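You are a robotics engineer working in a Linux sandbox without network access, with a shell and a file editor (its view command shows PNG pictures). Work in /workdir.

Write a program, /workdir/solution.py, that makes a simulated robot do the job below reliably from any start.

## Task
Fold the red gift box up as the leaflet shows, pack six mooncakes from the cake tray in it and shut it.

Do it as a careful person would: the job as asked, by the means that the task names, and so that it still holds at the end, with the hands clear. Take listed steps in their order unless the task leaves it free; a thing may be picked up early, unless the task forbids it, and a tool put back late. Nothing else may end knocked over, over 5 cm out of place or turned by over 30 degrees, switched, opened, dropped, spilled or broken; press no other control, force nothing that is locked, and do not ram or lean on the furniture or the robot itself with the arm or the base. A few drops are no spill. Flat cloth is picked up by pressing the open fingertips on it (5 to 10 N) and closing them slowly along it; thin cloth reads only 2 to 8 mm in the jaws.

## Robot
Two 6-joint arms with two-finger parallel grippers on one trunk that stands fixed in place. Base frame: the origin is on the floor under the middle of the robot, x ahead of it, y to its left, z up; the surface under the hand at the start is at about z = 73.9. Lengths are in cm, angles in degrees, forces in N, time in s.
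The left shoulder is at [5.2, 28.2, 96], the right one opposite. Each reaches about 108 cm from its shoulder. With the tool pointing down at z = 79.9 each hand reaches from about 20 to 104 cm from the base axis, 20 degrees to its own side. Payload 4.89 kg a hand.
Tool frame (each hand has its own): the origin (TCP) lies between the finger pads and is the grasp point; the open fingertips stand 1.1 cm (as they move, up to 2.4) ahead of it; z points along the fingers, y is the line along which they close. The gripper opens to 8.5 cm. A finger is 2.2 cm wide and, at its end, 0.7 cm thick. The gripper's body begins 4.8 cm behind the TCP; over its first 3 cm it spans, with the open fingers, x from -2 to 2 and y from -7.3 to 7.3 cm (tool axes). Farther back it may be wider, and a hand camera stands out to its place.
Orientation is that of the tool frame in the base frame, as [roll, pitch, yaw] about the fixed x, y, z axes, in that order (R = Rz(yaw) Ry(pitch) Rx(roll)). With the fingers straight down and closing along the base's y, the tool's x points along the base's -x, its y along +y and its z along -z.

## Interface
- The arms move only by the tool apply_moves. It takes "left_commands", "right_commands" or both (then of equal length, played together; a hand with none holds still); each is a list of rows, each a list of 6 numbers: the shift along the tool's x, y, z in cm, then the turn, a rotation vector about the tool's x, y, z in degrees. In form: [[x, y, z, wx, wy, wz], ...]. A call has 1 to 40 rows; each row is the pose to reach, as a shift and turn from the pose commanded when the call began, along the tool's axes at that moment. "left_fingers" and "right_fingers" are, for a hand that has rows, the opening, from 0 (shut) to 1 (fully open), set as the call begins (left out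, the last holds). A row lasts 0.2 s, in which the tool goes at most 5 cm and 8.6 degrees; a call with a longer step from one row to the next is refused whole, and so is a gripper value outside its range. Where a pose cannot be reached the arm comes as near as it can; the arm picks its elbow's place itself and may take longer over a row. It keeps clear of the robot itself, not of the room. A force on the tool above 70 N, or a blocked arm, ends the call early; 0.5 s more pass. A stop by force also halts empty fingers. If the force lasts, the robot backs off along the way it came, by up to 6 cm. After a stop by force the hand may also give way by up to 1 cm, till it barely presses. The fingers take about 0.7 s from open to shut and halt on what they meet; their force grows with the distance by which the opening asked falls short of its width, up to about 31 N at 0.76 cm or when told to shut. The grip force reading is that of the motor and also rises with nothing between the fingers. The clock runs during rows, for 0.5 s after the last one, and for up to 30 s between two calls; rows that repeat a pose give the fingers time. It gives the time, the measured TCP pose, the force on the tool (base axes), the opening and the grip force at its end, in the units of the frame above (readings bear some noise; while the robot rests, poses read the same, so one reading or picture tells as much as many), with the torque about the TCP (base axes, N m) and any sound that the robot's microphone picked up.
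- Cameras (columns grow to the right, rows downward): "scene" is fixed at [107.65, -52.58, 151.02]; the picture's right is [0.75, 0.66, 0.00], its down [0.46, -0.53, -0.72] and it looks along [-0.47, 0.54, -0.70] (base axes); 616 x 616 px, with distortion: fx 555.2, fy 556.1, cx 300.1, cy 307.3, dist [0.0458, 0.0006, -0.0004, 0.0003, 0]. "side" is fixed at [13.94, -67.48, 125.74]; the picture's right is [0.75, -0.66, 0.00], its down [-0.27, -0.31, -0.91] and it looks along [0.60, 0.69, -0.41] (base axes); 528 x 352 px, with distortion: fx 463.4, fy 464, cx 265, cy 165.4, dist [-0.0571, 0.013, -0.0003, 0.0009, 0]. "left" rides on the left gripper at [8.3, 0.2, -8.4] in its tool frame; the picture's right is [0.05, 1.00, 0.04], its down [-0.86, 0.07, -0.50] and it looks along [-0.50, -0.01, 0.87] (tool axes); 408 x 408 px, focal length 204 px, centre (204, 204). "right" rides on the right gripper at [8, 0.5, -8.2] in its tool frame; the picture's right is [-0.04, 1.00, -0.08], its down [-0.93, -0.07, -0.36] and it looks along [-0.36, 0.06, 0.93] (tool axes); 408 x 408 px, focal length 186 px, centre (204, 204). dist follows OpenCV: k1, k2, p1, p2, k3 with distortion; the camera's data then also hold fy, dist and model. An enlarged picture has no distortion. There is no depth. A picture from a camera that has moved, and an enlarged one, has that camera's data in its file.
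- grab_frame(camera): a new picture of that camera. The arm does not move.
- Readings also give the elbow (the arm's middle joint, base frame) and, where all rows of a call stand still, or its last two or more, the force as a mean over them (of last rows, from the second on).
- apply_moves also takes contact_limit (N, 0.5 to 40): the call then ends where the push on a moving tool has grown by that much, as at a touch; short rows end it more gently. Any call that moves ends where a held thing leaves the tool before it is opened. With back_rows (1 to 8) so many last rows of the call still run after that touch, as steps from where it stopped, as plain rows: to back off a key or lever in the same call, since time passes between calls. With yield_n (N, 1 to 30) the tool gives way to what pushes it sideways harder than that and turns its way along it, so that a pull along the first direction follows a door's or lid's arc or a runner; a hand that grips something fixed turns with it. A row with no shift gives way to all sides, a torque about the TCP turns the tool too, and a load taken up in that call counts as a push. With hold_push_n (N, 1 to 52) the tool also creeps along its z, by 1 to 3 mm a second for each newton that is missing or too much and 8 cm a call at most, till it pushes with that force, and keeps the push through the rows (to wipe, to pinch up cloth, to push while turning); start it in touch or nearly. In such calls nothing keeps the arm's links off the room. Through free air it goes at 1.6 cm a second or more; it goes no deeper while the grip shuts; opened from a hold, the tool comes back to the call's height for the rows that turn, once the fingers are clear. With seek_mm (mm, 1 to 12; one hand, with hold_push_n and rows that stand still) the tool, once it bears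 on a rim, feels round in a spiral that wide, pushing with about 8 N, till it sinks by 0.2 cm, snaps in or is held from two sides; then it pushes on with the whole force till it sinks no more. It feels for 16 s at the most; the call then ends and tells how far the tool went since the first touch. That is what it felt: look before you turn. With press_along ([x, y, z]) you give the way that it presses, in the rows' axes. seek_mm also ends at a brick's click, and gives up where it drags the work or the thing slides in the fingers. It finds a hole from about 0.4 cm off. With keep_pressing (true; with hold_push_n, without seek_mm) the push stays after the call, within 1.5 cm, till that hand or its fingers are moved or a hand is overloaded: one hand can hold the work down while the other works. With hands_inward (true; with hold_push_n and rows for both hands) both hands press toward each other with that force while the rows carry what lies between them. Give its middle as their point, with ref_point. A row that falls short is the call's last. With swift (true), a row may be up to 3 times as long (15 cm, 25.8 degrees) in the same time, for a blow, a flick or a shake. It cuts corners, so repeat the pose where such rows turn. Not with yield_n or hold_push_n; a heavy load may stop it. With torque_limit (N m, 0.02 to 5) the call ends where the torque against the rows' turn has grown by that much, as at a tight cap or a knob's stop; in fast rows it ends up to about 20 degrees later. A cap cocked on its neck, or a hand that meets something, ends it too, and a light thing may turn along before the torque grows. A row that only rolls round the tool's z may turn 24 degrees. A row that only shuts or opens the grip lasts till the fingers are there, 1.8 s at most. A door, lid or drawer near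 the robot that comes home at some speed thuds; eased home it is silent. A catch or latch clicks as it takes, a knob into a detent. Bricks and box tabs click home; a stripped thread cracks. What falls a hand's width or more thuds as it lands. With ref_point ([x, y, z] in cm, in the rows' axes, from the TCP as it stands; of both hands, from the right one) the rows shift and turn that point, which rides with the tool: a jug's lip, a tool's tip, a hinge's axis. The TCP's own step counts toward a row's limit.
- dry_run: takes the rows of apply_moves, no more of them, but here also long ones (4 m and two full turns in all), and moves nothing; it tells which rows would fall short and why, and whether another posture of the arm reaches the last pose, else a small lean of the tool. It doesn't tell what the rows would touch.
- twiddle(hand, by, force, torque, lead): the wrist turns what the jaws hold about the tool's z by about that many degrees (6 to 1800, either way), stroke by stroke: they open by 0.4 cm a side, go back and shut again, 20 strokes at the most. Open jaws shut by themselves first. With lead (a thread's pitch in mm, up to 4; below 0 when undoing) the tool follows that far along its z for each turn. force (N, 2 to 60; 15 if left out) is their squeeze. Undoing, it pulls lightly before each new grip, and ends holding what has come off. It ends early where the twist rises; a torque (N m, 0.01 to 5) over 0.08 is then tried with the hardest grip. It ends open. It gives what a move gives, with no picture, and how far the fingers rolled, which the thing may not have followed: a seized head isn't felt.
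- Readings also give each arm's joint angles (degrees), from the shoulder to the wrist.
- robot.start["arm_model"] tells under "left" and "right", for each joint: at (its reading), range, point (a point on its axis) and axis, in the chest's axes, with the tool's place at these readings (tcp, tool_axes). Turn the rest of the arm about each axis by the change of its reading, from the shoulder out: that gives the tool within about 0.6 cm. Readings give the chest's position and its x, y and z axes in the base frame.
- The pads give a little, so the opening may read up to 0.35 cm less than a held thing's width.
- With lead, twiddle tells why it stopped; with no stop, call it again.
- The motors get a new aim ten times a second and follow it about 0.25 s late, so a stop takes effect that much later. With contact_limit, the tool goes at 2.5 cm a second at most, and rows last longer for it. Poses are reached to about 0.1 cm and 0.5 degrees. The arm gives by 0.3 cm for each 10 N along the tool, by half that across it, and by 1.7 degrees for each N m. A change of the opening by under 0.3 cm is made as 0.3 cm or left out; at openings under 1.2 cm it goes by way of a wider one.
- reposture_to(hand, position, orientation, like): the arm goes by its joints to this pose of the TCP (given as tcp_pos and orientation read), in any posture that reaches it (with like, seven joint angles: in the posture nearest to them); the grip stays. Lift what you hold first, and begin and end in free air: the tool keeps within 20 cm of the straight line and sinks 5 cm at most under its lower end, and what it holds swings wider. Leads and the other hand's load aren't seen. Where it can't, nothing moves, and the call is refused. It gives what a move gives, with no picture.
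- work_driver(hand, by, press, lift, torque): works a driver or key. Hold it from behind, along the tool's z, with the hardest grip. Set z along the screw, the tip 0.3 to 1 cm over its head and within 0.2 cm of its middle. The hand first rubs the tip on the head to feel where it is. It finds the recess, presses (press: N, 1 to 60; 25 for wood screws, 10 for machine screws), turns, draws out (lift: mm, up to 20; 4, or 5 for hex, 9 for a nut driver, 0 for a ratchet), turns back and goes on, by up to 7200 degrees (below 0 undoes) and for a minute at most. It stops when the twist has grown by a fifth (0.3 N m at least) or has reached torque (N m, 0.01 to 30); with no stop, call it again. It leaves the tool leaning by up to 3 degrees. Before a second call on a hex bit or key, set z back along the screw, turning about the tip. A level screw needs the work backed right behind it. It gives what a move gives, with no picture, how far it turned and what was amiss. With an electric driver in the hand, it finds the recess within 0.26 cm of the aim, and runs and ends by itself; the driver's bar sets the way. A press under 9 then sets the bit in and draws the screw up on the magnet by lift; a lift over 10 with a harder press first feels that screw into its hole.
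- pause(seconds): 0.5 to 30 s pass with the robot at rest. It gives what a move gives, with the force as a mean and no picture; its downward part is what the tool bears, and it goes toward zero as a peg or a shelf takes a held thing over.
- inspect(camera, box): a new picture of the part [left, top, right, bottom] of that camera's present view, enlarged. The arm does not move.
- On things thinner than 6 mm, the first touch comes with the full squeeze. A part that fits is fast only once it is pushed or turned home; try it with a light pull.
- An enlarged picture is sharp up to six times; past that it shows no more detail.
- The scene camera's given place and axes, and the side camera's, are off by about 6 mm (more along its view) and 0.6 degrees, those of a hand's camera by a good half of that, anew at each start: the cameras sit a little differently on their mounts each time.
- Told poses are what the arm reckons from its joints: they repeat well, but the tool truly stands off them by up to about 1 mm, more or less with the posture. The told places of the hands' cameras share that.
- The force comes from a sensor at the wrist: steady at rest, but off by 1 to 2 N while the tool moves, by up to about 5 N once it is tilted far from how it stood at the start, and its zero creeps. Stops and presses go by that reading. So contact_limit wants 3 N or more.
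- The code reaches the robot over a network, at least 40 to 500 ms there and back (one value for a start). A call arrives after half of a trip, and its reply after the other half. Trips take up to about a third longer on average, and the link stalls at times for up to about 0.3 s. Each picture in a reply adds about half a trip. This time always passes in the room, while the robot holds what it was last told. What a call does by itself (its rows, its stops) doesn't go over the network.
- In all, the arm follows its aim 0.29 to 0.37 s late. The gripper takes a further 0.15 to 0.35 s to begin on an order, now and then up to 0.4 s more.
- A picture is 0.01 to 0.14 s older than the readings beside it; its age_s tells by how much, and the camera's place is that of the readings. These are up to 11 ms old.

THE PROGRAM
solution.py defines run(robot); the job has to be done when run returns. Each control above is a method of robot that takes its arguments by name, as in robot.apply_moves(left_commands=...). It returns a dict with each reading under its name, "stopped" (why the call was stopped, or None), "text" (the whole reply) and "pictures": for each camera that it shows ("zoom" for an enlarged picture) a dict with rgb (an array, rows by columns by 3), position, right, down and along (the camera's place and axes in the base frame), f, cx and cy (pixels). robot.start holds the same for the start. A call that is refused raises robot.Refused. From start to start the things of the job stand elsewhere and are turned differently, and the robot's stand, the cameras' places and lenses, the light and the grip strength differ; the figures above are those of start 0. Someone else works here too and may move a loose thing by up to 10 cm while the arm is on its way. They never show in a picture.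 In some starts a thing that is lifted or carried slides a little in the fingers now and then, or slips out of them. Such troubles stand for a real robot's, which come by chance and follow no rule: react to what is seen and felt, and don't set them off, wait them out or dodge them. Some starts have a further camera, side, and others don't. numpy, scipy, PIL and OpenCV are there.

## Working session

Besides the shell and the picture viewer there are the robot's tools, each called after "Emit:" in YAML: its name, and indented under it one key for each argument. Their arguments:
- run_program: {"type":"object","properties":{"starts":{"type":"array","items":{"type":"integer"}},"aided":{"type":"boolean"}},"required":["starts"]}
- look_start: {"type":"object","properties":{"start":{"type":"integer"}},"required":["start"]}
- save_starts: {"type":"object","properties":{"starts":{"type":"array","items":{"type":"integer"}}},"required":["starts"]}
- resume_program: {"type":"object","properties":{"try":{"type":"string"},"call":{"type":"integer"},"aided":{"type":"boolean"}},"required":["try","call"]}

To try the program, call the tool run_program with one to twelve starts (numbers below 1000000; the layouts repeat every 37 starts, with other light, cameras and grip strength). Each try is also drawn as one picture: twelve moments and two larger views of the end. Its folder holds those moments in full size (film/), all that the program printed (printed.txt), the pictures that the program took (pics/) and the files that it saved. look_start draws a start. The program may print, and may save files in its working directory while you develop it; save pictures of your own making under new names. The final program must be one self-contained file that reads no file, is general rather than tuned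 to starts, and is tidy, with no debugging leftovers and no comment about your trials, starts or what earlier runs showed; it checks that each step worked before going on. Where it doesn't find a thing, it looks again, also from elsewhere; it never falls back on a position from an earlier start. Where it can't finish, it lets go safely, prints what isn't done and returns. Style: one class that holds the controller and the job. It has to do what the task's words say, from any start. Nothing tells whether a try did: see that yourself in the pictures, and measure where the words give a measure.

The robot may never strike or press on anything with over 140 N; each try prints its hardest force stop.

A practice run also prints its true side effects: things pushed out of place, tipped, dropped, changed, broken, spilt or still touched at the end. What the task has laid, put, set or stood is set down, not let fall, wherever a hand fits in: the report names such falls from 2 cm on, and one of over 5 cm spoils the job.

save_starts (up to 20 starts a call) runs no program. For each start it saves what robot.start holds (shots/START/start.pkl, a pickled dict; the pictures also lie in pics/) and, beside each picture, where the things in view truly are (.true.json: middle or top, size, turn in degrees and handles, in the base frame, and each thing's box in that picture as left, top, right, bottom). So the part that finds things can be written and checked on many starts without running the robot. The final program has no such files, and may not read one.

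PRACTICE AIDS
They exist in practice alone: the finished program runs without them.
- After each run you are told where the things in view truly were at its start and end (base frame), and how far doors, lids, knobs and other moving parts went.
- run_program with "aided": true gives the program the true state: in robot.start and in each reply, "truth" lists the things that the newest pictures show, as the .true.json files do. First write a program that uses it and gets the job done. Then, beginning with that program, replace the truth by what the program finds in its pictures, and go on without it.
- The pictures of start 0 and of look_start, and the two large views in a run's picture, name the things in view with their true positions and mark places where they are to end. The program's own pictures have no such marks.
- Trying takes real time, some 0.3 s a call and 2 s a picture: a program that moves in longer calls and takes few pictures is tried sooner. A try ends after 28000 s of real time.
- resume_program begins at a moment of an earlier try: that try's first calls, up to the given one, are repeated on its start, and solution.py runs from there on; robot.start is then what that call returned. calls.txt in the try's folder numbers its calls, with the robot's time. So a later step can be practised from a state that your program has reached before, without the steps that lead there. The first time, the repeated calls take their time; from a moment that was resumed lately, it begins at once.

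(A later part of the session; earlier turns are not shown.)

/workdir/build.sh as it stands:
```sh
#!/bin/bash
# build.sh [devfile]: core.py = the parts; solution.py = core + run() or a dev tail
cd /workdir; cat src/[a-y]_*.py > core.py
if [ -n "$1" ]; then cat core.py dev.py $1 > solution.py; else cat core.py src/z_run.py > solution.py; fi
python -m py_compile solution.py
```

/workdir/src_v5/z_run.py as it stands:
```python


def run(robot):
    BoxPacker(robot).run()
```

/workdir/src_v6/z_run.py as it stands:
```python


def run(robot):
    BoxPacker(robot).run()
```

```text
truly, at the start (base frame, cm): red gift box middle [84.3, 23.2, 73.4], turned 21.0 degrees; mooncake middle [88.7, -12.9, 75.0], turned -16.0 degrees; red gift box inside top [84.3, 23.3, 73.5], turned 21.0 degrees; mooncake middle [91.7, -25.5, 75.0], turned -56.0 degrees; mooncake middle [86.8, -20.2, 75.0], turned 34.0 degrees; mooncake middle [94.5, -17.8, 75.0], turned 100.0 degrees; mooncake middle [99.2, -21.8, 75.0], turned -143.0 degrees; mooncake middle [82.7, -15.5, 75.0], turned 11.0 degrees; red gift box left back ear middle [69.5, 28.0, 73.4], turned to 0.0 degrees (shut 90.0, open 0.0); red gift box left side middle [72.9, 18.9, 73.4], turned to 0.0 degrees (shut 90.0, open 0.0); red gift box left lid wing middle [66.9, 37.6, 73.4], turned to 0.0 degrees (shut 90.0, open 0.0); red gift box back wall middle [80.9, 32.4, 73.4], turned to -0.0 degrees (shut 90.0, open 0.0); red gift box lid middle [77.5, 41.2, 73.4], turned to 0.0 degrees (shut 90.0, open 0.0); red gift box left front ear middle [76.5, 9.6, 73.4], turned to -0.0 degrees (shut 90.0, open 0.0); red gift box front wall middle [87.8, 14.0, 73.4], turned to -0.0 degrees (shut 90.0, open 0.0); red gift box lid flap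 middle [74.3, 49.7, 73.4], turned to 0.0 degrees (shut 90.0, open 0.0)
truly, at the end (base frame, cm): red gift box middle [74.9, 9.0, 73.4], turned 6.0 degrees; mooncake middle [80.2, 12.3, 74.8], turned -107.0 degrees; red gift box inside top [74.9, 9.1, 73.5], turned 6.0 degrees; mooncake middle [80.8, 6.6, 74.8], turned 105.0 degrees; mooncake middle [74.8, 11.6, 74.8], turned 16.0 degrees; mooncake middle [75.2, 6.2, 74.8], turned -11.0 degrees; mooncake middle [69.2, 11.2, 74.8], turned 39.0 degrees; mooncake middle [69.9, 5.7, 74.8], turned -51.0 degrees; red gift box left back ear middle [67.4, 15.1, 76.0], turned to 91.7 degrees (shut 90.0, open 0.0); red gift box back wall middle [74.2, 16.3, 76.0], turned to 87.8 degrees (shut 90.0, open 0.0); red gift box left front ear middle [69.0, 1.3, 76.0], turned to 89.6 degrees (shut 90.0, open 0.0); red gift box left lid wing middle [65.7, 8.2, 76.8], turned to 91.6 degrees (shut 90.0, open 0.0); red gift box left side middle [65.3, 8.0, 76.0], turned to 89.8 degrees (shut 90.0, open 0.0); red gift box wall top middle [75.6, 2.0, 78.6], turned to 93.8 degrees (shut 90.0, open 0.0); red gift box front wall middle [75.6, 1.8, 76.0], turned to 89.5 degrees (shut 90.0, open 0.0); red gift box lid flap middle [75.6, 2.6, 76.8], turned to 89.0 degrees (shut 90.0, open 0.0)
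truly, parts that move: red gift box left back ear turns from 90 (shut) to 0 (open) degrees: 0 at the start, -47.1 to 172 on the way, 91.7 at the end; red gift box left side turns from 90 (shut) to 0 (open) degrees: 0 at the start, 0 to 156.7 on the way, 89.8 at the end; red gift box left lid wing turns from 90 (shut) to 0 (open) degrees: 0 at the start, -0.2 to 172 on the way, 91.6 at the end; red gift box back wall turns from 90 (shut) to 0 (open) degrees: -0 at the start, -0.1 to 90.5 on the way, 87.8 at the end; red gift box lid turns from 90 (shut) to 0 (open) degrees: 0 at the start, -0.2 to 90.7 on the way, 90.7 at the end; red gift box left front ear turns from 90 (shut) to 0 (open) degrees: -0 at the start, -47.2 to 170.1 on the way, 89.6 at the end; red gift box front wall turns from 90 (shut) to 0 (open) degrees: -0 at the start, -0 to 90.6 on the way, 89.5 at the end; red gift box lid flap turns from 90 (shut) to 0 (open) degrees: 0 at the start, 0 to 158.5 on the way, 89 at the end
The box is folded, packed with six mooncakes and shut.

start 6320: the program ran to its end; ended at 1134 s after 720 calls; force stops 0; side effects: none; picture: runs/085_start6320/film.png
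truly, at the start (base frame, cm): red gift box middle [80.0, 4.6, 74.2], turned -7.0 degrees; mooncake middle [91.7, -33.6, 75.9], turned -12.0 degrees; red gift box inside top [80.0, 4.7, 74.3], turned -7.0 degrees; mooncake middle [93.8, -23.9, 75.9], turned 124.0 degrees; mooncake middle [98.8, -28.3, 75.9], turned -124.0 degrees; mooncake middle [80.9, -31.0, 75.9], turned 57.0 degrees; mooncake middle [85.3, -36.3, 75.9], turned 12.0 degrees; mooncake middle [88.2, -25.7, 75.9], turned 135.0 degrees; red gift box left side middle [67.8, 6.1, 74.2], turned to -0.0 degrees (shut 90.0, open 0.0); red gift box left back ear middle [69.1, 15.8, 74.2], turned to 0.0 degrees (shut 90.0, open 0.0); red gift box left front ear middle [66.6, -3.7, 74.2], turned to -0.0 degrees (shut 90.0, open 0.0); red gift box left lid wing middle [71.2, 25.5, 74.2], turned to 0.0 degrees (shut 90.0, open 0.0); red gift box back wall middle [81.2, 14.3, 74.2], turned to -0.0 degrees (shut 90.0, open 0.0); cake tray middle [89.3, -30.0, 74.6], turned 115.0 degrees; red gift box front wall middle [78.7, -5.2, 74.2], turned to -0.0 degrees (shut 90.0, open 0.0); red gift box wall top middle [78.4, -8.0, 74.2], turned to -0.0 degrees (shut 90.0, open 0.0)
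truly, at the end (base frame, cm): red gift box middle [76.9, -5.4, 74.2], turned 0.0 degrees; mooncake middle [82.4, -2.6, 75.7], turned -123.0 degrees; red gift box inside top [76.9, -5.2, 74.3], turned 0.0 degrees; mooncake middle [82.6, -8.1, 75.7], turned 120.0 degrees; mooncake middle [77.0, -2.9, 75.7], turned 125.0 degrees; mooncake middle [77.1, -8.1, 75.7], turned 58.0 degrees; mooncake middle [71.5, -3.1, 75.7], turned -12.0 degrees; mooncake middle [71.7, -8.1, 75.7], turned 12.0 degrees; red gift box left front ear middle [70.3, -12.4, 76.8], turned to 89.6 degrees (shut 90.0, open 0.0); red gift box left back ear middle [70.1, 1.5, 76.8], turned to 91.9 degrees (shut 90.0, open 0.0); red gift box wall top middle [77.0, -12.4, 79.4], turned to 84.7 degrees (shut 90.0, open 0.0); red gift box front wall middle [77.0, -12.6, 76.8], turned to 89.5 degrees (shut 90.0, open 0.0); red gift box back wall middle [76.9, 1.9, 76.8], turned to 89.0 degrees (shut 90.0, open 0.0); red gift box inner wall middle [77.0, -12.1, 76.9], turned to 94.5 degrees (shut 90.0, open 0.0); red gift box lid flap middle [77.0, -11.8, 77.3], turned to 89.3 degrees (shut 90.0, open 0.0); red gift box left lid wing middle [67.7, -5.3, 77.4], turned to 90.8 degrees (shut 90.0, open 0.0)
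truly, parts that move: red gift box left side turns from 90 (shut) to 0 (open) degrees: -0 at the start, -0 to 156.7 on the way, 89.3 at the end; red gift box left back ear turns from 90 (shut) to 0 (open) degrees: 0 at the start, -46.5 to 170.9 on the way, 91.9 at the end; red gift box left front ear turns from 90 (shut) to 0 (open) degrees: -0 at the start, -46.6 to 171.2 on the way, 89.6 at the end; red gift box left lid wing turns from 90 (shut) to 0 (open) degrees: 0 at the start, -0.2 to 172 on the way, 90.8 at the end; red gift box back wall turns from 90 (shut) to 0 (open) degrees: -0 at the start, -0.1 to 90.5 on the way, 89 at the end; red gift box front wall turns from 90 (shut) to 0 (open) degrees: -0 at the start, -0 to 90.5 on the way, 89.5 at the end; red gift box wall top turns from 90 (shut) to 0 (open) degrees: -0 at the start, -0 to 88.4 on the way, 84.7 at the end; red gift box right side turns from 90 (shut) to 0 (open) degrees: 0 at the start, 0 to 154.1 on the way, 89.1 at the end
The box is folded, packed with six mooncakes and shut.

start 6297: the program ran to its end; ended at 1111 s after 742 calls; force stops 0; side effects: none; picture: runs/085_start6297/film.png
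truly, at the start (base frame, cm): red gift box middle [71.1, 2.0, 74.3], turned -8.0 degrees; mooncake middle [69.7, -29.0, 75.8], turned -53.0 degrees; red gift box inside top [71.1, 2.1, 74.4], turned -8.0 degrees; mooncake middle [85.1, -31.2, 75.8], turned -117.0 degrees; mooncake middle [78.3, -34.1, 75.8], turned 17.0 degrees; mooncake middle [82.4, -24.2, 75.8], turned -141.0 degrees; mooncake middle [71.1, -37.3, 75.8], turned -59.0 degrees; mooncake middle [75.7, -27.4, 75.8], turned 89.0 degrees; red gift box left side middle [59.0, 3.8, 74.3], turned to 0.0 degrees (shut 90.0, open 0.0); red gift box left back ear middle [60.5, 13.4, 74.3], turned to 0.0 degrees (shut 90.0, open 0.0); red gift box left front ear middle [57.6, -6.0, 74.3], turned to -0.0 degrees (shut 90.0, open 0.0); red gift box back wall middle [72.6, 11.7, 74.3], turned to -0.0 degrees (shut 90.0, open 0.0); red gift box left lid wing middle [62.9, 23.0, 74.3], turned to 0.0 degrees (shut 90.0, open 0.0); cake tray middle [77.8, -30.3, 74.7], turned 110.0 degrees; red gift box front wall middle [69.7, -7.8, 74.3], turned to -0.0 degrees (shut 90.0, open 0.0); red gift box wall top middle [69.2, -10.6, 74.3], turned to -0.0 degrees (shut 90.0, open 0.0)
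truly, at the end (base frame, cm): red gift box middle [73.1, -0.2, 74.3], turned -8.0 degrees; mooncake middle [78.8, 1.7, 75.7], turned -133.0 degrees; red gift box inside top [73.1, 0.0, 74.4], turned -8.0 degrees; mooncake middle [78.1, -3.5, 75.7], turned 82.0 degrees; mooncake middle [73.6, 2.4, 75.7], turned -45.0 degrees; mooncake middle [72.8, -2.7, 75.7], turned -110.0 degrees; mooncake middle [68.2, 3.3, 75.7], turned 23.0 degrees; mooncake middle [67.6, -2.2, 75.7], turned -52.0 degrees; cake tray middle [77.8, -30.3, 74.7], turned 110.0 degrees; red gift box left back ear middle [67.3, 7.7, 76.9], turned to 90.5 degrees (shut 90.0, open 0.0); red gift box left front ear middle [65.4, -6.1, 76.9], turned to 89.6 degrees (shut 90.0, open 0.0); red gift box wall top middle [72.1, -7.1, 79.5], turned to 85.3 degrees (shut 90.0, open 0.0); red gift box front wall middle [72.0, -7.3, 76.9], turned to 89.5 degrees (shut 90.0, open 0.0); red gift box lid flap middle [72.1, -6.5, 78.1], turned to 90.2 degrees (shut 90.0, open 0.0); red gift box inner wall middle [72.1, -6.8, 77.0], turned to 93.9 degrees (shut 90.0, open 0.0); red gift box left lid wing middle [63.9, 1.3, 77.9], turned to 90.4 degrees (shut 90.0, open 0.0)
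truly, parts that move: red gift box left side turns from 90 (shut) to 0 (open) degrees: 0 at the start, 0 to 156.1 on the way, 89.1 at the end; red gift box left back ear turns from 90 (shut) to 0 (open) degrees: 0 at the start, -44.7 to 170.4 on the way, 90.5 at the end; red gift box left front ear turns from 90 (shut) to 0 (open) degrees: -0 at the start, -44.7 to 170.5 on the way, 89.6 at the end; red gift box back wall turns from 90 (shut) to 0 (open) degrees: -0 at the start, -0.1 to 90.5 on the way, 87.6 at the end; red gift box left lid wing turns from 90 (shut) to 0 (open) degrees: 0 at the start, 0 to 172 on the way, 90.4 at the end; red gift box front wall turns from 90 (shut) to 0 (open) degrees: -0 at the start, -0 to 90.5 on the way, 89.5 at the end; red gift box wall top turns from 90 (shut) to 0 (open) degrees: -0 at the start, -0 to 88.7 on the way, 85.3 at the end; red gift box right side turns from 90 (shut) to 0 (open) degrees: 0 at the start, 0 to 155 on the way, 89.1 at the end
The box is folded, packed with six mooncakes and shut.
```

```bash
cd /workdir && ./build.sh && cp solution.py final_v7.py && rm -rf src_v7 && cp -r src src_v7; grep -E "TROUBLE|SLIP|FAILED|OFF" runs/085_*/log.txt | cut -c1-200; for d in runs/085_* runs/080_*; do echo $d $(grep -m1 chart $d/log.txt | cut -d' ' -f2) $(tail -1 $d/log.txt | cut -c1-100); done; for s in 6314 6320 6351 6356; do echo $s; grep -E "shut_lid|withdraw" runs/085_start$s/moves.txt | tail -6 | cut -c1-150; done
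```

```text
runs/085_start6319/log.txt:   SLIP? cake gone 536
runs/085_start6335/log.txt:   SLIP
runs/085_start5579 73.4 look 766 [67.04 32.75 27.13] 175/175 182/188 168/171 bw=88 l=90 f=92
runs/085_start6293 73.37 look 745 [74.97 9.02 5.8 ] 211/212 195/204 173/176 bw=87 l=90 f=92
runs/085_start6297 74.14 look 741 [73.03 0.02 -7.9 ] 167/170 183/197 0/0 bw=87 l=89 f=92
runs/085_start6298 73.7 look 840 [65.43 25.97 27.54] 224/224 199/200 157/159 bw=87 l=91 f=93
runs/085_start6309 74.33 look 607 [61.19 29.61 18.71] 183/183 179/191 189/218 bw=87 l=89 f=91
runs/085_start6314 73.36 look 752 [78.52 26.84 13.09] 232/233 202/216 0/0 bw=87 l=91 f=92
runs/085_start6319 73.37 look 703 [70.5 34.54 19.02] 180/180 200/201 177/179 bw=88 l=89 f=93
runs/085_start6320 74.14 look 719 [76.98 -5.36 0.26] 211/213 199/210 0/0 bw=89 l=89 f=91
runs/085_start6335 73.72 look 901 [66.51 25.74 27.82] 174/175 183/187 19/19 bw=89 l=89 f=92
runs/085_start6351 73.26 look 695 [77.71 28.1 13.65] 174/180 183/185 81/82 bw=88 l=89 f=92
runs/085_start6356 73.43 look 800 [66.53 33.09 28.48] 168/169 191/191 175/178 bw=90 l=87 f=92
runs/085_start6393 73.4 look 730 [66.41 33.01 27.38] 180/180 191/202 172/174 bw=88 l=89 f=92
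runs/080_start4070 73.95 look 563 [63.8 15.24 13.17] 160/177 201/209 68/70 bw=88 l=89 f=92
runs/080_start4071 74.41 look 777 [64.62 12.43 19.56] 221/221 201/207 123/126 bw=89 l=89 f=92
runs/080_start4082 74.2 look 701 [76.15 14.39 20.7 ] 173/173 214/225 40/40 bw=88 l=89 f=91
runs/080_start4084 73.36 look 657 [64.78 13.95 18.85] 178/178 186/196 0/0 bw=89 l=89 f=93
runs/080_start4085 73.92 look 754 [ 68.69 5.86 -14.41] 214/217 180/197 182/183 bw=87 l=91 f=91
runs/080_start4086 74.9 look 679 [73.02 12.86 6.42] 171/191 201/204 144/145 bw=88 l=90 f=93
runs/080_start4087 74.89 look 622 [ 73.51 10.65 -10.56] 175/193 194/204 31/32 bw=88 l=89 f=92
runs/080_start4088 73.33 look 571 [69.26 0.6 10.76] 186/188 179/193 124/140 bw=87 l=90 f=92
runs/080_start4089 74.34 look 594 [62.8 27.75 19.18] 105/105 197/206 170/172 bw=87 l=89 f=92
runs/080_start4103 74.62 look 709 [75.34 -6.14 -5.49] 181/181 176/195 9/10 bw=88 l=88 f=91
runs/080_start4104 73.7 look 710 [69.26 22.88 11.25] 100/101 181/205 45/45 bw=86 l=90 f=93
runs/080_start4105 74.24 look 656 [62.46 12.06 0.72] 218/219 186/196 118/119 bw=89 l=89 f=92
6314
 m 744 shut_lid l[-0.1 1. 8.7] F[-0. 0. 1.] w0.0/22.1 r[ -0. -12.9 11.3] F[ 1. -0. -1.] w0.0/23.5
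 m 745 shut_lid l[-0.1 1. 8.8] F[0. 0. 2.] w0.0/22.6 r[ 0. -5.9 8. ] F[ 1. -2. -1.] w0.0/22.7
 m 746 shut_lid l[-0.1 -0.5 7.6] F[ 1. -0. 2.] w0.0/25.6 r[ 0. -7.1 5.8] F[ 0. -2. -1.] w0.0/23.1
 m 747 shut_lid l[-0.1 -0.5 7.5] F[-0. -1. 2.] w0.0/22.7 r[ -0. -13.8 7.4] F[ 1. -0. -1.] w0.0/24.1
 m 748 shut_lid l[-0.1 -1.1 5.9] F[ 0. -1. 1.] w0.0/26.6 r[ 0. -13.8 7.4] F[ 1. -0. -1.] w0.0/23.9
 m 749 withdraw l[-0. -1.1 8.9] F[ 0. -1. 0.] w0.0/27.4 r[ 0. -13.9 9. ] F[ 0. -0. -1.] w0.0/23.5
6320
 m 711 shut_lid l[0. 1. 8.9] F[2. 1. 1.] w0.0/32.3 r[ -0. -12.9 11.3] F[1. 1. 1.] w0.0/29.0
 m 712 shut_lid l[0. 1.1 8.9] F[2. 1. 1.] w0.0/31.9 r[-0. -6. 8.1] F[ 1. -1. 1.] w0.0/31.5
 m 713 shut_lid l[-0. -0.5 7.7] F[1. 1. 3.] w0.0/32.0 r[-0. -7.1 5.7] F[ 1. -1. 1.] w0.0/32.0
 m 714 shut_lid l[-0. -0.5 7.7] F[1. 1. 2.] w0.0/32.5 r[ 0. -13.9 7.4] F[1. 1. 1.] w0.0/29.8
 m 715 shut_lid l[ 0. -1. 6.] F[ 1. -0. 1.] w0.0/31.5 r[ -0. -13.9 7.4] F[1. 0. 1.] w0.0/29.8
 m 716 withdraw l[ 0. -1. 9.] F[ 1. -1. 0.] w0.0/30.5 r[ -0. -13.9 8.9] F[1. 0. 0.] w0.0/29.6
6351
 m 687 shut_lid l[0.1 1.1 8.8] F[ 1. -0. 1.] w0.0/19.6 r[ 0. -12.9 11.4] F[ 1. -0. -2.] w0.0/24.5
 m 688 shut_lid l[0. 1.1 8.8] F[-0. 0. 1.] w0.0/20.3 r[-0. -6. 8.1] F[ 0. -2. -2.] w0.0/19.8
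 m 689 shut_lid l[ 0.1 -0.4 7.6] F[1. 0. 2.] w0.0/19.6 r[ 0. -7.1 5.7] F[ 0. -1. -2.] w0.0/20.4
 m 690 shut_lid l[ 0. -0.5 7.5] F[ 1. -0. 1.] w0.0/19.8 r[ -0. -13.9 7.3] F[ 0. -0. -2.] w0.0/24.2
 m 691 shut_lid l[ 0.1 -1. 6. ] F[ 0. -1. 1.] w0.0/20.4 r[ 0. -13.9 7.4] F[ 0. 0. -2.] w0.0/24.4
 m 692 withdraw l[ 0. -1. 8.9] F[ 0. -1. 0.] w0.0/25.0 r[ -0. -13.9 9. ] F[ 0. -0. -2.] w0.0/24.2
6356
 m 792 shut_lid l[-0. 1.1 8.8] F[ 1. -1. -0.] w0.0/24.4 r[ 0. -12.9 11.4] F[1. 0. 0.] w0.0/23.6
 m 793 shut_lid l[-0. 1.1 8.8] F[ 1. -1. -0.] w0.0/22.7 r[ 0. -6. 8.] F[ 1. -1. 0.] w0.0/23.0
 m 794 shut_lid l[-0. -0.4 7.7] F[ 1. -1. 1.] w0.0/22.7 r[ 0. -7.1 5.7] F[-0. -1. 0.] w0.0/23.0
 m 795 shut_lid l[-0. -0.4 7.7] F[ 1. -2. 0.] w0.0/23.1 r[ 0. -13.9 7.4] F[0. 0. 0.] w0.0/23.4
 m 796 shut_lid l[-0. -1. 6.1] F[ 1. -3. 0.] w0.0/23.7 r[ 0. -13.9 7.4] F[0. 0. 0.] w0.0/23.2
 m 797 withdraw l[-0.1 -1. 9.1] F[ 1. -3. -1.] w0.0/24.9 r[ 0.1 -13.9 9. ] F[-0. 0. 0.] w0.0/23.4
```

```bash
cd /workdir && md5sum solution.py final_v7.py && awk 'length>130' solution.py | wc -l && wc -l solution.py && grep -n "open(\|pickle\|imwrite\|save\|truth" solution.py | head -20; ls | head -100
```

```text
a8b4cc3050eb817b0df4686f7b449b48  solution.py
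a8b4cc3050eb817b0df4686f7b449b48  final_v7.py
0
1509 solution.py
__pycache__
build.sh
common.py
core.py
dev.py
drop.py
e1.py
e2.py
e3.py
e4.py
e5.py
e6.py
ends.py
faces.pkl
final_v1.py
final_v2.py
final_v3.py
final_v4.py
final_v5.py
final_v6.py
final_v7.py
full.py
grips.py
layouts.py
leaf.py
lib.py
mc.py
mc_v6.txt
mc_v7.txt
mock.py
mont.py
old
pics
pk.py
r1.py
r2.py
r3.py
r6.py
rep.py
runs
rv.py
shots
show.sh
slips.py
solution.py
src
src_v4
src_v5
src_v6
src_v7
start0
sub.py
t1.py
t10.py
t11.py
t12.py
t13.py
t14.py
t15.py
t16.py
t17.py
t18.py
t2.py
t3.py
t35.py
t36.py
t37.py
t38.py
t39.py
t4.py
t40.py
t41.py
t42.py
t43.py
t44.py
t45.py
t46.py
t47.py
t48.py
t49.py
t5.py
t50.py
t51.py
t52.py
t53.py
t6.py
t60.py
t61.py
t62.py
t7.py
t8.py
t9.py
tab.py
tab2.py
tail.py
v
x1.py
x2.py
x3.py
x4.py
```

Emit:
run_program:
  starts: [7401,7404,7407,7410,7413,7416,7419,7422,7425,7428,7431,7434]
  aided: false

```text
start 7401: the program ran to its end; ended at 1177 s after 700 calls; force stops 0; side effects: none; picture: runs/086_start7401/film.png
truly, at the start (base frame, cm): red gift box middle [63.9, 12.1, 74.5], turned 30.0 degrees; mooncake middle [75.0, -33.8, 76.2], turned -1.0 degrees; red gift box inside top [63.9, 12.2, 74.6], turned 30.0 degrees; mooncake middle [73.7, -25.5, 76.2], turned 112.0 degrees; mooncake middle [73.6, -18.1, 76.2], turned -8.0 degrees; mooncake middle [69.0, -33.2, 76.2], turned -50.0 degrees; mooncake middle [67.4, -20.9, 76.2], turned 76.0 degrees; mooncake middle [66.4, -26.7, 76.2], turned 179.0 degrees; red gift box right side middle [74.5, 18.3, 74.5], turned to -0.0 degrees (shut 90.0, open 0.0); red gift box back wall middle [59.0, 20.6, 74.5], turned to -0.0 degrees (shut 90.0, open 0.0); red gift box right back ear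 middle [69.5, 26.7, 74.5], turned to 0.0 degrees (shut 90.0, open 0.0); red gift box front wall middle [68.9, 3.6, 74.5], turned to -0.0 degrees (shut 90.0, open 0.0); red gift box right front ear middle [79.5, 9.7, 74.5], turned to -0.0 degrees (shut 90.0, open 0.0); red gift box wall top middle [70.3, 1.2, 74.5], turned to -0.0 degrees (shut 90.0, open 0.0); red gift box left side middle [53.4, 5.9, 74.5], turned to 0.0 degrees (shut 90.0, open 0.0); red gift box lid middle [54.2, 28.7, 74.5], turned to 0.0 degrees (shut 90.0, open 0.0)
truly, at the end (base frame, cm): red gift box middle [64.6, 12.6, 74.5], turned 21.0 degrees; mooncake middle [68.8, 17.1, 76.0], turned -2.0 degrees; red gift box inside top [64.5, 12.8, 74.6], turned 21.0 degrees; mooncake middle [70.6, 12.0, 76.0], turned 111.0 degrees; mooncake middle [63.7, 15.2, 76.0], turned 118.0 degrees; mooncake middle [65.5, 10.1, 76.0], turned -176.0 degrees; mooncake middle [58.6, 13.3, 76.0], turned -29.0 degrees; mooncake middle [60.5, 8.2, 76.0], turned 5.0 degrees; cake tray middle [71.2, -26.6, 74.9], turned 10.0 degrees; red gift box left back ear middle [55.7, 16.7, 77.1], turned to 90.5 degrees (shut 90.0, open 0.0); red gift box back wall middle [62.0, 19.5, 77.1], turned to 87.7 degrees (shut 90.0, open 0.0); red gift box right back ear middle [68.5, 21.6, 77.1], turned to 90.5 degrees (shut 90.0, open 0.0); red gift box left front ear middle [60.8, 3.7, 77.1], turned to 89.6 degrees (shut 90.0, open 0.0); red gift box lid middle [64.4, 13.2, 79.9], turned to 90.9 degrees (shut 90.0, open 0.0); red gift box left lid wing middle [55.9, 9.5, 77.9], turned to 91.0 degrees (shut 90.0, open 0.0); red gift box left side middle [55.6, 9.2, 77.1], turned to 89.6 degrees (shut 90.0, open 0.0)
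truly, parts that move: red gift box right side turns from 90 (shut) to 0 (open) degrees: -0 at the start, -0 to 155.8 on the way, 89.6 at the end; red gift box back wall turns from 90 (shut) to 0 (open) degrees: -0 at the start, -0.1 to 90.5 on the way, 87.7 at the end; red gift box right back ear turns from 90 (shut) to 0 (open) degrees: 0 at the start, -43.4 to 170 on the way, 90.5 at the end; red gift box front wall turns from 90 (shut) to 0 (open) degrees: -0 at the start, -0 to 90.5 on the way, 89.5 at the end; red gift box right front ear turns from 90 (shut) to 0 (open) degrees: -0 at the start, -43.4 to 171 on the way, 89.6 at the end; red gift box wall top turns from 90 (shut) to 0 (open) degrees: -0 at the start, -0 to 102.3 on the way, 92.9 at the end; red gift box left side turns from 90 (shut) to 0 (open) degrees: 0 at the start, 0 to 156.3 on the way, 89.6 at the end; red gift box lid turns from 90 (shut) to 0 (open) degrees: 0 at the start, -0.6 to 90.9 on the way, 90.9 at the end
The box is folded, packed with six mooncakes and shut.

start 7404: the program ran to its end; ended at 1112 s after 712 calls; force stops 0; side effects: none; picture: runs/086_start7404/film.png
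truly, at the start (base frame, cm): red gift box middle [76.4, 10.5, 74.0], turned -7.0 degrees; mooncake middle [78.3, -30.7, 75.4], turned 107.0 degrees; red gift box inside top [76.4, 10.7, 74.1], turned -7.0 degrees; mooncake middle [74.8, -20.7, 75.4], turned -78.0 degrees; mooncake middle [65.6, -37.3, 75.4], turned -170.0 degrees; mooncake middle [63.6, -29.1, 75.4], turned -137.0 degrees; mooncake middle [72.1, -31.8, 75.4], turned -68.0 degrees; mooncake middle [69.3, -26.6, 75.4], turned -62.0 degrees; cake tray middle [70.2, -29.3, 74.3], turned 119.0 degrees; red gift box left front ear middle [63.2, 2.2, 74.0], turned to -0.0 degrees (shut 90.0, open 0.0); red gift box left side middle [64.3, 12.0, 74.0], turned to 0.0 degrees (shut 90.0, open 0.0); red gift box left back ear middle [65.5, 21.7, 74.0], turned to 0.0 degrees (shut 90.0, open 0.0); red gift box front wall middle [75.3, 0.8, 74.0], turned to -0.0 degrees (shut 90.0, open 0.0); red gift box wall top middle [74.9, -2.0, 74.0], turned to -0.0 degrees (shut 90.0, open 0.0); red gift box inner wall middle [74.6, -4.8, 74.0], turned to -0.0 degrees (shut 90.0, open 0.0); red gift box back wall middle [77.6, 20.3, 74.0], turned to -0.0 degrees (shut 90.0, open 0.0)
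truly, at the end (base frame, cm): red gift box middle [73.9, 12.6, 74.0], turned 3.0 degrees; mooncake middle [79.3, 15.6, 75.3], turned -74.0 degrees; red gift box inside top [73.9, 12.7, 74.1], turned 3.0 degrees; mooncake middle [79.4, 10.4, 75.3], turned -73.0 degrees; mooncake middle [73.8, 15.2, 75.3], turned -134.0 degrees; mooncake middle [74.3, 10.0, 75.3], turned 110.0 degrees; mooncake middle [68.5, 14.9, 75.3], turned -64.0 degrees; mooncake middle [68.8, 9.6, 75.3], turned -167.0 degrees; cake tray middle [70.2, -29.3, 74.3], turned 119.0 degrees; red gift box left back ear middle [66.7, 19.1, 76.6], turned to 91.7 degrees (shut 90.0, open 0.0); red gift box back wall middle [73.5, 19.9, 76.6], turned to 87.8 degrees (shut 90.0, open 0.0); red gift box left lid wing middle [64.7, 12.2, 77.3], turned to 90.8 degrees (shut 90.0, open 0.0); red gift box left side middle [64.3, 12.1, 76.6], turned to 89.3 degrees (shut 90.0, open 0.0); red gift box left front ear middle [67.6, 5.3, 76.6], turned to 89.6 degrees (shut 90.0, open 0.0); red gift box lid middle [73.9, 13.2, 79.3], turned to 90.9 degrees (shut 90.0, open 0.0); red gift box right back ear middle [80.4, 19.9, 76.6], turned to 91.6 degrees (shut 90.0, open 0.0)
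truly, parts that move: red gift box left front ear turns from 90 (shut) to 0 (open) degrees: -0 at the start, -49.9 to 170.5 on the way, 89.6 at the end; red gift box left side turns from 90 (shut) to 0 (open) degrees: 0 at the start, 0 to 157.4 on the way, 89.3 at the end; red gift box left back ear turns from 90 (shut) to 0 (open) degrees: 0 at the start, -49.8 to 171.8 on the way, 91.7 at the end; red gift box front wall turns from 90 (shut) to 0 (open) degrees: -0 at the start, -0 to 90.5 on the way, 89.5 at the end; red gift box wall top turns from 90 (shut) to 0 (open) degrees: -0 at the start, -0 to 102.1 on the way, 90.3 at the end; red gift box inner wall turns from 90 (shut) to 0 (open) degrees: -0 at the start, -0 to 106.5 on the way, 88.9 at the end; red gift box back wall turns from 90 (shut) to 0 (open) degrees: -0 at the start, -0.2 to 90.5 on the way, 87.8 at the end; red gift box right side turns from 90 (shut) to 0 (open) degrees: 0 at the start, 0 to 154.8 on the way, 89.3 at the end
The box is folded, packed with six mooncakes and shut.

start 7407: the program ran to its end; ended at 1129 s after 610 calls; force stops 0; side effects: none; picture: runs/086_start7407/film.png
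truly, at the start (base frame, cm): red gift box middle [71.1, 2.0, 74.3], turned -8.0 degrees; mooncake middle [69.7, -29.0, 75.8], turned -53.0 degrees; red gift box inside top [71.1, 2.1, 74.4], turned -8.0 degrees; mooncake middle [85.1, -31.2, 75.8], turned -117.0 degrees; mooncake middle [78.3, -34.1, 75.8], turned 17.0 degrees; mooncake middle [82.4, -24.2, 75.8], turned -141.0 degrees; mooncake middle [71.1, -37.3, 75.8], turned -59.0 degrees; mooncake middle [75.7, -27.4, 75.8], turned 89.0 degrees; red gift box left back ear middle [60.5, 13.4, 74.3], turned to 0.0 degrees (shut 90.0, open 0.0); red gift box left side middle [59.0, 3.8, 74.3], turned to 0.0 degrees (shut 90.0, open 0.0); red gift box left lid wing middle [62.9, 23.0, 74.3], turned to 0.0 degrees (shut 90.0, open 0.0); red gift box left front ear middle [57.6, -6.0, 74.3], turned to -0.0 degrees (shut 90.0, open 0.0); red gift box back wall middle [72.6, 11.7, 74.3], turned to -0.0 degrees (shut 90.0, open 0.0); red gift box lid middle [73.9, 21.0, 74.3], turned to 0.0 degrees (shut 90.0, open 0.0); red gift box front wall middle [69.7, -7.8, 74.3], turned to -0.0 degrees (shut 90.0, open 0.0); red gift box wall top middle [69.2, -10.6, 74.3], turned to -0.0 degrees (shut 90.0, open 0.0)
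truly, at the end (base frame, cm): red gift box middle [72.9, -0.2, 74.3], turned -9.0 degrees; mooncake middle [78.9, 1.7, 75.7], turned -135.0 degrees; red gift box inside top [73.0, -0.1, 74.4], turned -9.0 degrees; mooncake middle [78.0, -3.7, 75.7], turned 81.0 degrees; mooncake middle [73.4, 2.5, 75.7], turned -47.0 degrees; mooncake middle [72.6, -2.8, 75.7], turned -111.0 degrees; mooncake middle [68.1, 3.3, 75.7], turned 22.0 degrees; mooncake middle [67.3, -2.1, 75.7], turned -53.0 degrees; red gift box left back ear middle [67.3, 7.7, 76.9], turned to 92.0 degrees (shut 90.0, open 0.0); cake tray middle [77.8, -30.3, 74.7], turned 110.0 degrees; red gift box left front ear middle [65.2, -6.0, 76.9], turned to 89.6 degrees (shut 90.0, open 0.0); red gift box wall top middle [71.8, -7.1, 79.5], turned to 92.6 degrees (shut 90.0, open 0.0); red gift box front wall middle [71.8, -7.3, 76.9], turned to 89.5 degrees (shut 90.0, open 0.0); red gift box lid flap middle [71.9, -6.5, 77.7], turned to 89.3 degrees (shut 90.0, open 0.0); red gift box inner wall middle [71.9, -6.8, 76.9], turned to 86.6 degrees (shut 90.0, open 0.0); red gift box left lid wing middle [63.9, 1.4, 77.7], turned to 91.8 degrees (shut 90.0, open 0.0)
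truly, parts that move: red gift box left back ear turns from 90 (shut) to 0 (open) degrees: 0 at the start, -46.9 to 172 on the way, 92 at the end; red gift box left side turns from 90 (shut) to 0 (open) degrees: 0 at the start, 0 to 156.7 on the way, 89.5 at the end; red gift box left lid wing turns from 90 (shut) to 0 (open) degrees: 0 at the start, 0 to 172 on the way, 91.8 at the end; red gift box left front ear turns from 90 (shut) to 0 (open) degrees: -0 at the start, -47 to 172 on the way, 89.6 at the end; red gift box back wall turns from 90 (shut) to 0 (open) degrees: -0 at the start, -0.1 to 90.5 on the way, 87.8 at the end; red gift box lid turns from 90 (shut) to 0 (open) degrees: 0 at the start, -0.7 to 90.3 on the way, 90.3 at the end; red gift box front wall turns from 90 (shut) to 0 (open) degrees: -0 at the start, -0 to 90.5 on the way, 89.5 at the end; red gift box wall top turns from 90 (shut) to 0 (open) degrees: -0 at the start, -0 to 102.3 on the way, 92.6 at the end
The box is folded, packed with six mooncakes and shut.

start 7410: the program ran to its end; ended at 1235 s after 697 calls; force stops 0; side effects: none; picture: runs/086_start7410/film.png
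truly, at the start (base frame, cm): red gift box middle [69.6, 20.9, 74.0], turned 1.0 degrees; mooncake middle [75.3, 0.9, 75.7], turned -111.0 degrees; red gift box inside top [69.6, 21.0, 74.1], turned 1.0 degrees; mooncake middle [78.0, -4.3, 75.7], turned 17.0 degrees; mooncake middle [75.0, -14.0, 75.6], turned 106.0 degrees; mooncake middle [72.5, -8.1, 75.7], turned -54.0 degrees; mooncake middle [82.5, -9.7, 75.6], turned 113.0 degrees; mooncake middle [69.4, -2.9, 75.7], turned -101.0 degrees; red gift box left back ear middle [57.3, 30.5, 74.0], turned to 0.0 degrees (shut 90.0, open 0.0); red gift box left side middle [57.4, 20.7, 74.0], turned to -0.0 degrees (shut 90.0, open 0.0); red gift box left lid wing middle [58.1, 40.4, 74.0], turned to 0.0 degrees (shut 90.0, open 0.0); red gift box back wall middle [69.5, 30.7, 74.0], turned to -0.0 degrees (shut 90.0, open 0.0); red gift box left front ear middle [57.6, 10.8, 74.0], turned to -0.0 degrees (shut 90.0, open 0.0); red gift box lid middle [69.4, 40.2, 74.0], turned to 0.0 degrees (shut 90.0, open 0.0); cake tray middle [75.6, -7.7, 74.5], turned 33.0 degrees; red gift box front wall middle [69.7, 11.1, 74.0], turned to -0.0 degrees (shut 90.0, open 0.0)
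truly, at the end (base frame, cm): red gift box middle [65.2, 23.3, 74.0], turned 19.0 degrees; mooncake middle [69.6, 27.8, 75.4], turned -123.0 degrees; red gift box inside top [65.1, 23.4, 74.1], turned 19.0 degrees; mooncake middle [71.4, 22.5, 75.4], turned -98.0 degrees; mooncake middle [64.2, 25.8, 75.4], turned 21.0 degrees; mooncake middle [66.3, 20.8, 75.4], turned -50.0 degrees; mooncake middle [59.1, 24.1, 75.4], turned 117.0 degrees; mooncake middle [61.0, 19.0, 75.4], turned 110.0 degrees; red gift box left back ear middle [56.5, 27.6, 76.6], turned to 92.2 degrees (shut 90.0, open 0.0); red gift box back wall middle [62.8, 30.2, 76.6], turned to 87.9 degrees (shut 90.0, open 0.0); red gift box right back ear middle [69.4, 32.0, 76.6], turned to 92.2 degrees (shut 90.0, open 0.0); red gift box left lid wing middle [56.4, 20.4, 77.3], turned to 91.7 degrees (shut 90.0, open 0.0); red gift box lid middle [65.0, 23.8, 79.3], turned to 90.9 degrees (shut 90.0, open 0.0); red gift box left side middle [56.1, 20.2, 76.6], turned to 89.8 degrees (shut 90.0, open 0.0); cake tray middle [75.5, -7.6, 74.4], turned 33.0 degrees; red gift box right lid wing middle [73.8, 26.4, 77.3], turned to 91.7 degrees (shut 90.0, open 0.0)
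truly, parts that move: red gift box left back ear turns from 90 (shut) to 0 (open) degrees: 0 at the start, -52.8 to 170.9 on the way, 92.2 at the end; red gift box left side turns from 90 (shut) to 0 (open) degrees: -0 at the start, -0 to 158.1 on the way, 89.8 at the end; red gift box left lid wing turns from 90 (shut) to 0 (open) degrees: 0 at the start, 0 to 172 on the way, 91.7 at the end; red gift box back wall turns from 90 (shut) to 0 (open) degrees: -0 at the start, -0.2 to 90.5 on the way, 87.9 at the end; red gift box left front ear turns from 90 (shut) to 0 (open) degrees: -0 at the start, -52.8 to 171.3 on the way, 89.6 at the end; red gift box lid turns from 90 (shut) to 0 (open) degrees: 0 at the start, -0.3 to 90.9 on the way, 90.9 at the end; red gift box front wall turns from 90 (shut) to 0 (open) degrees: -0 at the start, -0 to 90.5 on the way, 89.5 at the end; red gift box right side turns from 90 (shut) to 0 (open) degrees: 0 at the start, 0 to 154.6 on the way, 89.8 at the end
The box is folded, packed with six mooncakes and shut.

start 7413: the program ran to its end; ended at 1066 s after 670 calls; force stops 0; side effects: none; picture: runs/086_start7413/film.png
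truly, at the start (base frame, cm): red gift box middle [70.9, 13.2, 74.7], turned -22.0 degrees; mooncake middle [83.4, -36.5, 76.3], turned -46.0 degrees; red gift box inside top [71.0, 13.3, 74.8], turned -22.0 degrees; mooncake middle [66.5, -26.6, 76.3], turned 130.0 degrees; mooncake middle [77.4, -38.9, 76.3], turned 105.0 degrees; mooncake middle [73.7, -33.1, 76.3], turned 100.0 degrees; mooncake middle [79.7, -28.7, 76.3], turned -40.0 degrees; mooncake middle [73.4, -24.0, 76.3], turned -12.0 degrees; red gift box left front ear middle [55.9, 8.6, 74.7], turned to -0.0 degrees (shut 90.0, open 0.0); red gift box left side middle [59.6, 17.8, 74.7], turned to -0.0 degrees (shut 90.0, open 0.0); red gift box wall top middle [66.2, 1.5, 74.7], turned to -0.0 degrees (shut 90.0, open 0.0); red gift box front wall middle [67.3, 4.1, 74.7], turned to -0.0 degrees (shut 90.0, open 0.0); red gift box inner wall middle [65.2, -1.1, 74.7], turned to -0.0 degrees (shut 90.0, open 0.0); cake tray middle [75.5, -31.2, 75.1], turned 34.0 degrees; red gift box left back ear middle [63.3, 26.8, 74.7], turned to 0.0 degrees (shut 90.0, open 0.0); red gift box right front ear middle [78.5, -0.5, 74.7], turned to -0.0 degrees (shut 90.0, open 0.0)
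truly, at the end (base frame, cm): red gift box middle [70.3, 13.2, 74.7], turned -2.0 degrees; mooncake middle [75.7, 15.7, 76.1], turned -13.0 degrees; red gift box inside top [70.3, 13.3, 74.8], turned -2.0 degrees; mooncake middle [75.8, 10.2, 76.1], turned 128.0 degrees; mooncake middle [70.3, 15.8, 76.1], turned -42.0 degrees; mooncake middle [70.4, 10.5, 76.1], turned 99.0 degrees; mooncake middle [64.6, 15.8, 76.1], turned -46.0 degrees; mooncake middle [64.9, 10.6, 76.1], turned 104.0 degrees; red gift box left back ear middle [63.7, 20.4, 77.3], turned to 89.6 degrees (shut 90.0, open 0.0); cake tray middle [75.5, -31.2, 75.1], turned 34.0 degrees; red gift box back wall middle [70.5, 20.4, 77.3], turned to 89.3 degrees (shut 90.0, open 0.0); red gift box left lid wing middle [61.1, 13.5, 78.0], turned to 90.9 degrees (shut 90.0, open 0.0); red gift box left side middle [60.7, 13.5, 77.3], turned to 89.1 degrees (shut 90.0, open 0.0); red gift box left front ear middle [63.4, 6.4, 77.3], turned to 89.6 degrees (shut 90.0, open 0.0); red gift box lid middle [70.3, 13.6, 80.0], turned to 90.1 degrees (shut 90.0, open 0.0); red gift box right back ear middle [77.4, 19.9, 77.3], turned to 90.0 degrees (shut 90.0, open 0.0)
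truly, parts that move: red gift box left front ear turns from 90 (shut) to 0 (open) degrees: -0 at the start, -49.7 to 171 on the way, 89.6 at the end; red gift box left side turns from 90 (shut) to 0 (open) degrees: -0 at the start, -0 to 157.4 on the way, 89.1 at the end; red gift box wall top turns from 90 (shut) to 0 (open) degrees: -0 at the start, -0 to 88.7 on the way, 85.4 at the end; red gift box front wall turns from 90 (shut) to 0 (open) degrees: -0 at the start, -0 to 90.5 on the way, 89.5 at the end; red gift box inner wall turns from 90 (shut) to 0 (open) degrees: -0 at the start, -0 to 127.8 on the way, 93.8 at the end; red gift box left back ear turns from 90 (shut) to 0 (open) degrees: 0 at the start, -49.7 to 169.9 on the way, 89.6 at the end; red gift box right front ear turns from 90 (shut) to 0 (open) degrees: -0 at the start, -37.6 to 171.6 on the way, 89.6 at the end; red gift box back wall turns from 90 (shut) to 0 (open) degrees: -0 at the start, -0.1 to 90.5 on the way, 89.3 at the end
The box is folded, packed with six mooncakes and shut.

start 7416: the program ran to its end; ended at 1228 s after 780 calls; force stops 0; side effects: none; picture: runs/086_start7416/film.png
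truly, at the start (base frame, cm): red gift box middle [73.5, 25.9, 75.0], turned 17.0 degrees; mooncake middle [77.9, -35.4, 76.6], turned -140.0 degrees; red gift box inside top [73.5, 26.0, 75.1], turned 17.0 degrees; mooncake middle [78.6, -19.5, 76.6], turned 78.0 degrees; mooncake middle [76.6, -26.7, 76.6], turned -73.0 degrees; mooncake middle [70.2, -35.3, 76.6], turned 147.0 degrees; mooncake middle [68.1, -18.4, 76.6], turned -73.0 degrees; mooncake middle [69.4, -23.7, 76.6], turned -29.0 degrees; red gift box left front ear middle [64.6, 12.9, 75.0], turned to -0.0 degrees (shut 90.0, open 0.0); red gift box inner wall middle [77.9, 11.1, 75.0], turned to -0.0 degrees (shut 90.0, open 0.0); red gift box wall top middle [77.1, 13.8, 75.0], turned to -0.0 degrees (shut 90.0, open 0.0); red gift box left side middle [61.8, 22.4, 75.0], turned to -0.0 degrees (shut 90.0, open 0.0); red gift box front wall middle [76.3, 16.5, 75.0], turned to -0.0 degrees (shut 90.0, open 0.0); red gift box left back ear middle [59.0, 31.8, 75.0], turned to 0.0 degrees (shut 90.0, open 0.0); red gift box right front ear middle [88.0, 19.9, 75.0], turned to -0.0 degrees (shut 90.0, open 0.0); red gift box back wall middle [70.7, 35.3, 75.0], turned to -0.0 degrees (shut 90.0, open 0.0)
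truly, at the end (base frame, cm): red gift box middle [71.2, 15.0, 75.0], turned 5.0 degrees; mooncake middle [76.4, 18.1, 76.4], turned -84.0 degrees; red gift box inside top [71.2, 15.1, 75.1], turned 5.0 degrees; mooncake middle [76.8, 12.8, 76.4], turned 84.0 degrees; mooncake middle [71.0, 17.5, 76.4], turned -24.0 degrees; mooncake middle [71.5, 12.2, 76.4], turned -67.0 degrees; mooncake middle [65.6, 17.0, 76.4], turned 153.0 degrees; mooncake middle [66.2, 11.7, 76.4], turned -135.0 degrees; cake tray middle [73.6, -26.2, 75.4], turned -1.0 degrees; red gift box left back ear middle [63.7, 21.3, 77.5], turned to 89.5 degrees (shut 90.0, open 0.0); red gift box back wall middle [70.5, 22.3, 77.6], turned to 87.6 degrees (shut 90.0, open 0.0); red gift box left lid wing middle [62.0, 14.3, 78.4], turned to 90.9 degrees (shut 90.0, open 0.0); red gift box left side middle [61.6, 14.1, 77.6], turned to 89.8 degrees (shut 90.0, open 0.0); red gift box right back ear middle [77.3, 22.6, 77.5], turned to 89.5 degrees (shut 90.0, open 0.0); red gift box lid middle [71.1, 15.5, 80.4], turned to 90.5 degrees (shut 90.0, open 0.0); red gift box left front ear middle [65.2, 7.4, 77.5], turned to 89.6 degrees (shut 90.0, open 0.0)
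truly, parts that move: red gift box left front ear turns from 90 (shut) to 0 (open) degrees: -0 at the start, -50.2 to 172 on the way, 89.6 at the end; red gift box inner wall turns from 90 (shut) to 0 (open) degrees: -0 at the start, -0 to 128.6 on the way, 85.7 at the end; red gift box wall top turns from 90 (shut) to 0 (open) degrees: -0 at the start, -0 to 96.8 on the way, 93.5 at the end; red gift box left side turns from 90 (shut) to 0 (open) degrees: -0 at the start, -0 to 157.6 on the way, 89.8 at the end; red gift box front wall turns from 90 (shut) to 0 (open) degrees: -0 at the start, -0 to 90.5 on the way, 89.5 at the end; red gift box left back ear turns from 90 (shut) to 0 (open) degrees: 0 at the start, -50.1 to 172 on the way, 89.5 at the end; red gift box right front ear turns from 90 (shut) to 0 (open) degrees: -0 at the start, -41.3 to 169.2 on the way, 89.6 at the end; red gift box back wall turns from 90 (shut) to 0 (open) degrees: -0 at the start, -0.2 to 90.5 on the way, 87.6 at the end
The box is folded, packed with six mooncakes and shut.

start 7419: the program ran to its end; ended at 1125 s after 610 calls; force stops 0; side effects: none; picture: runs/086_start7419/film.png
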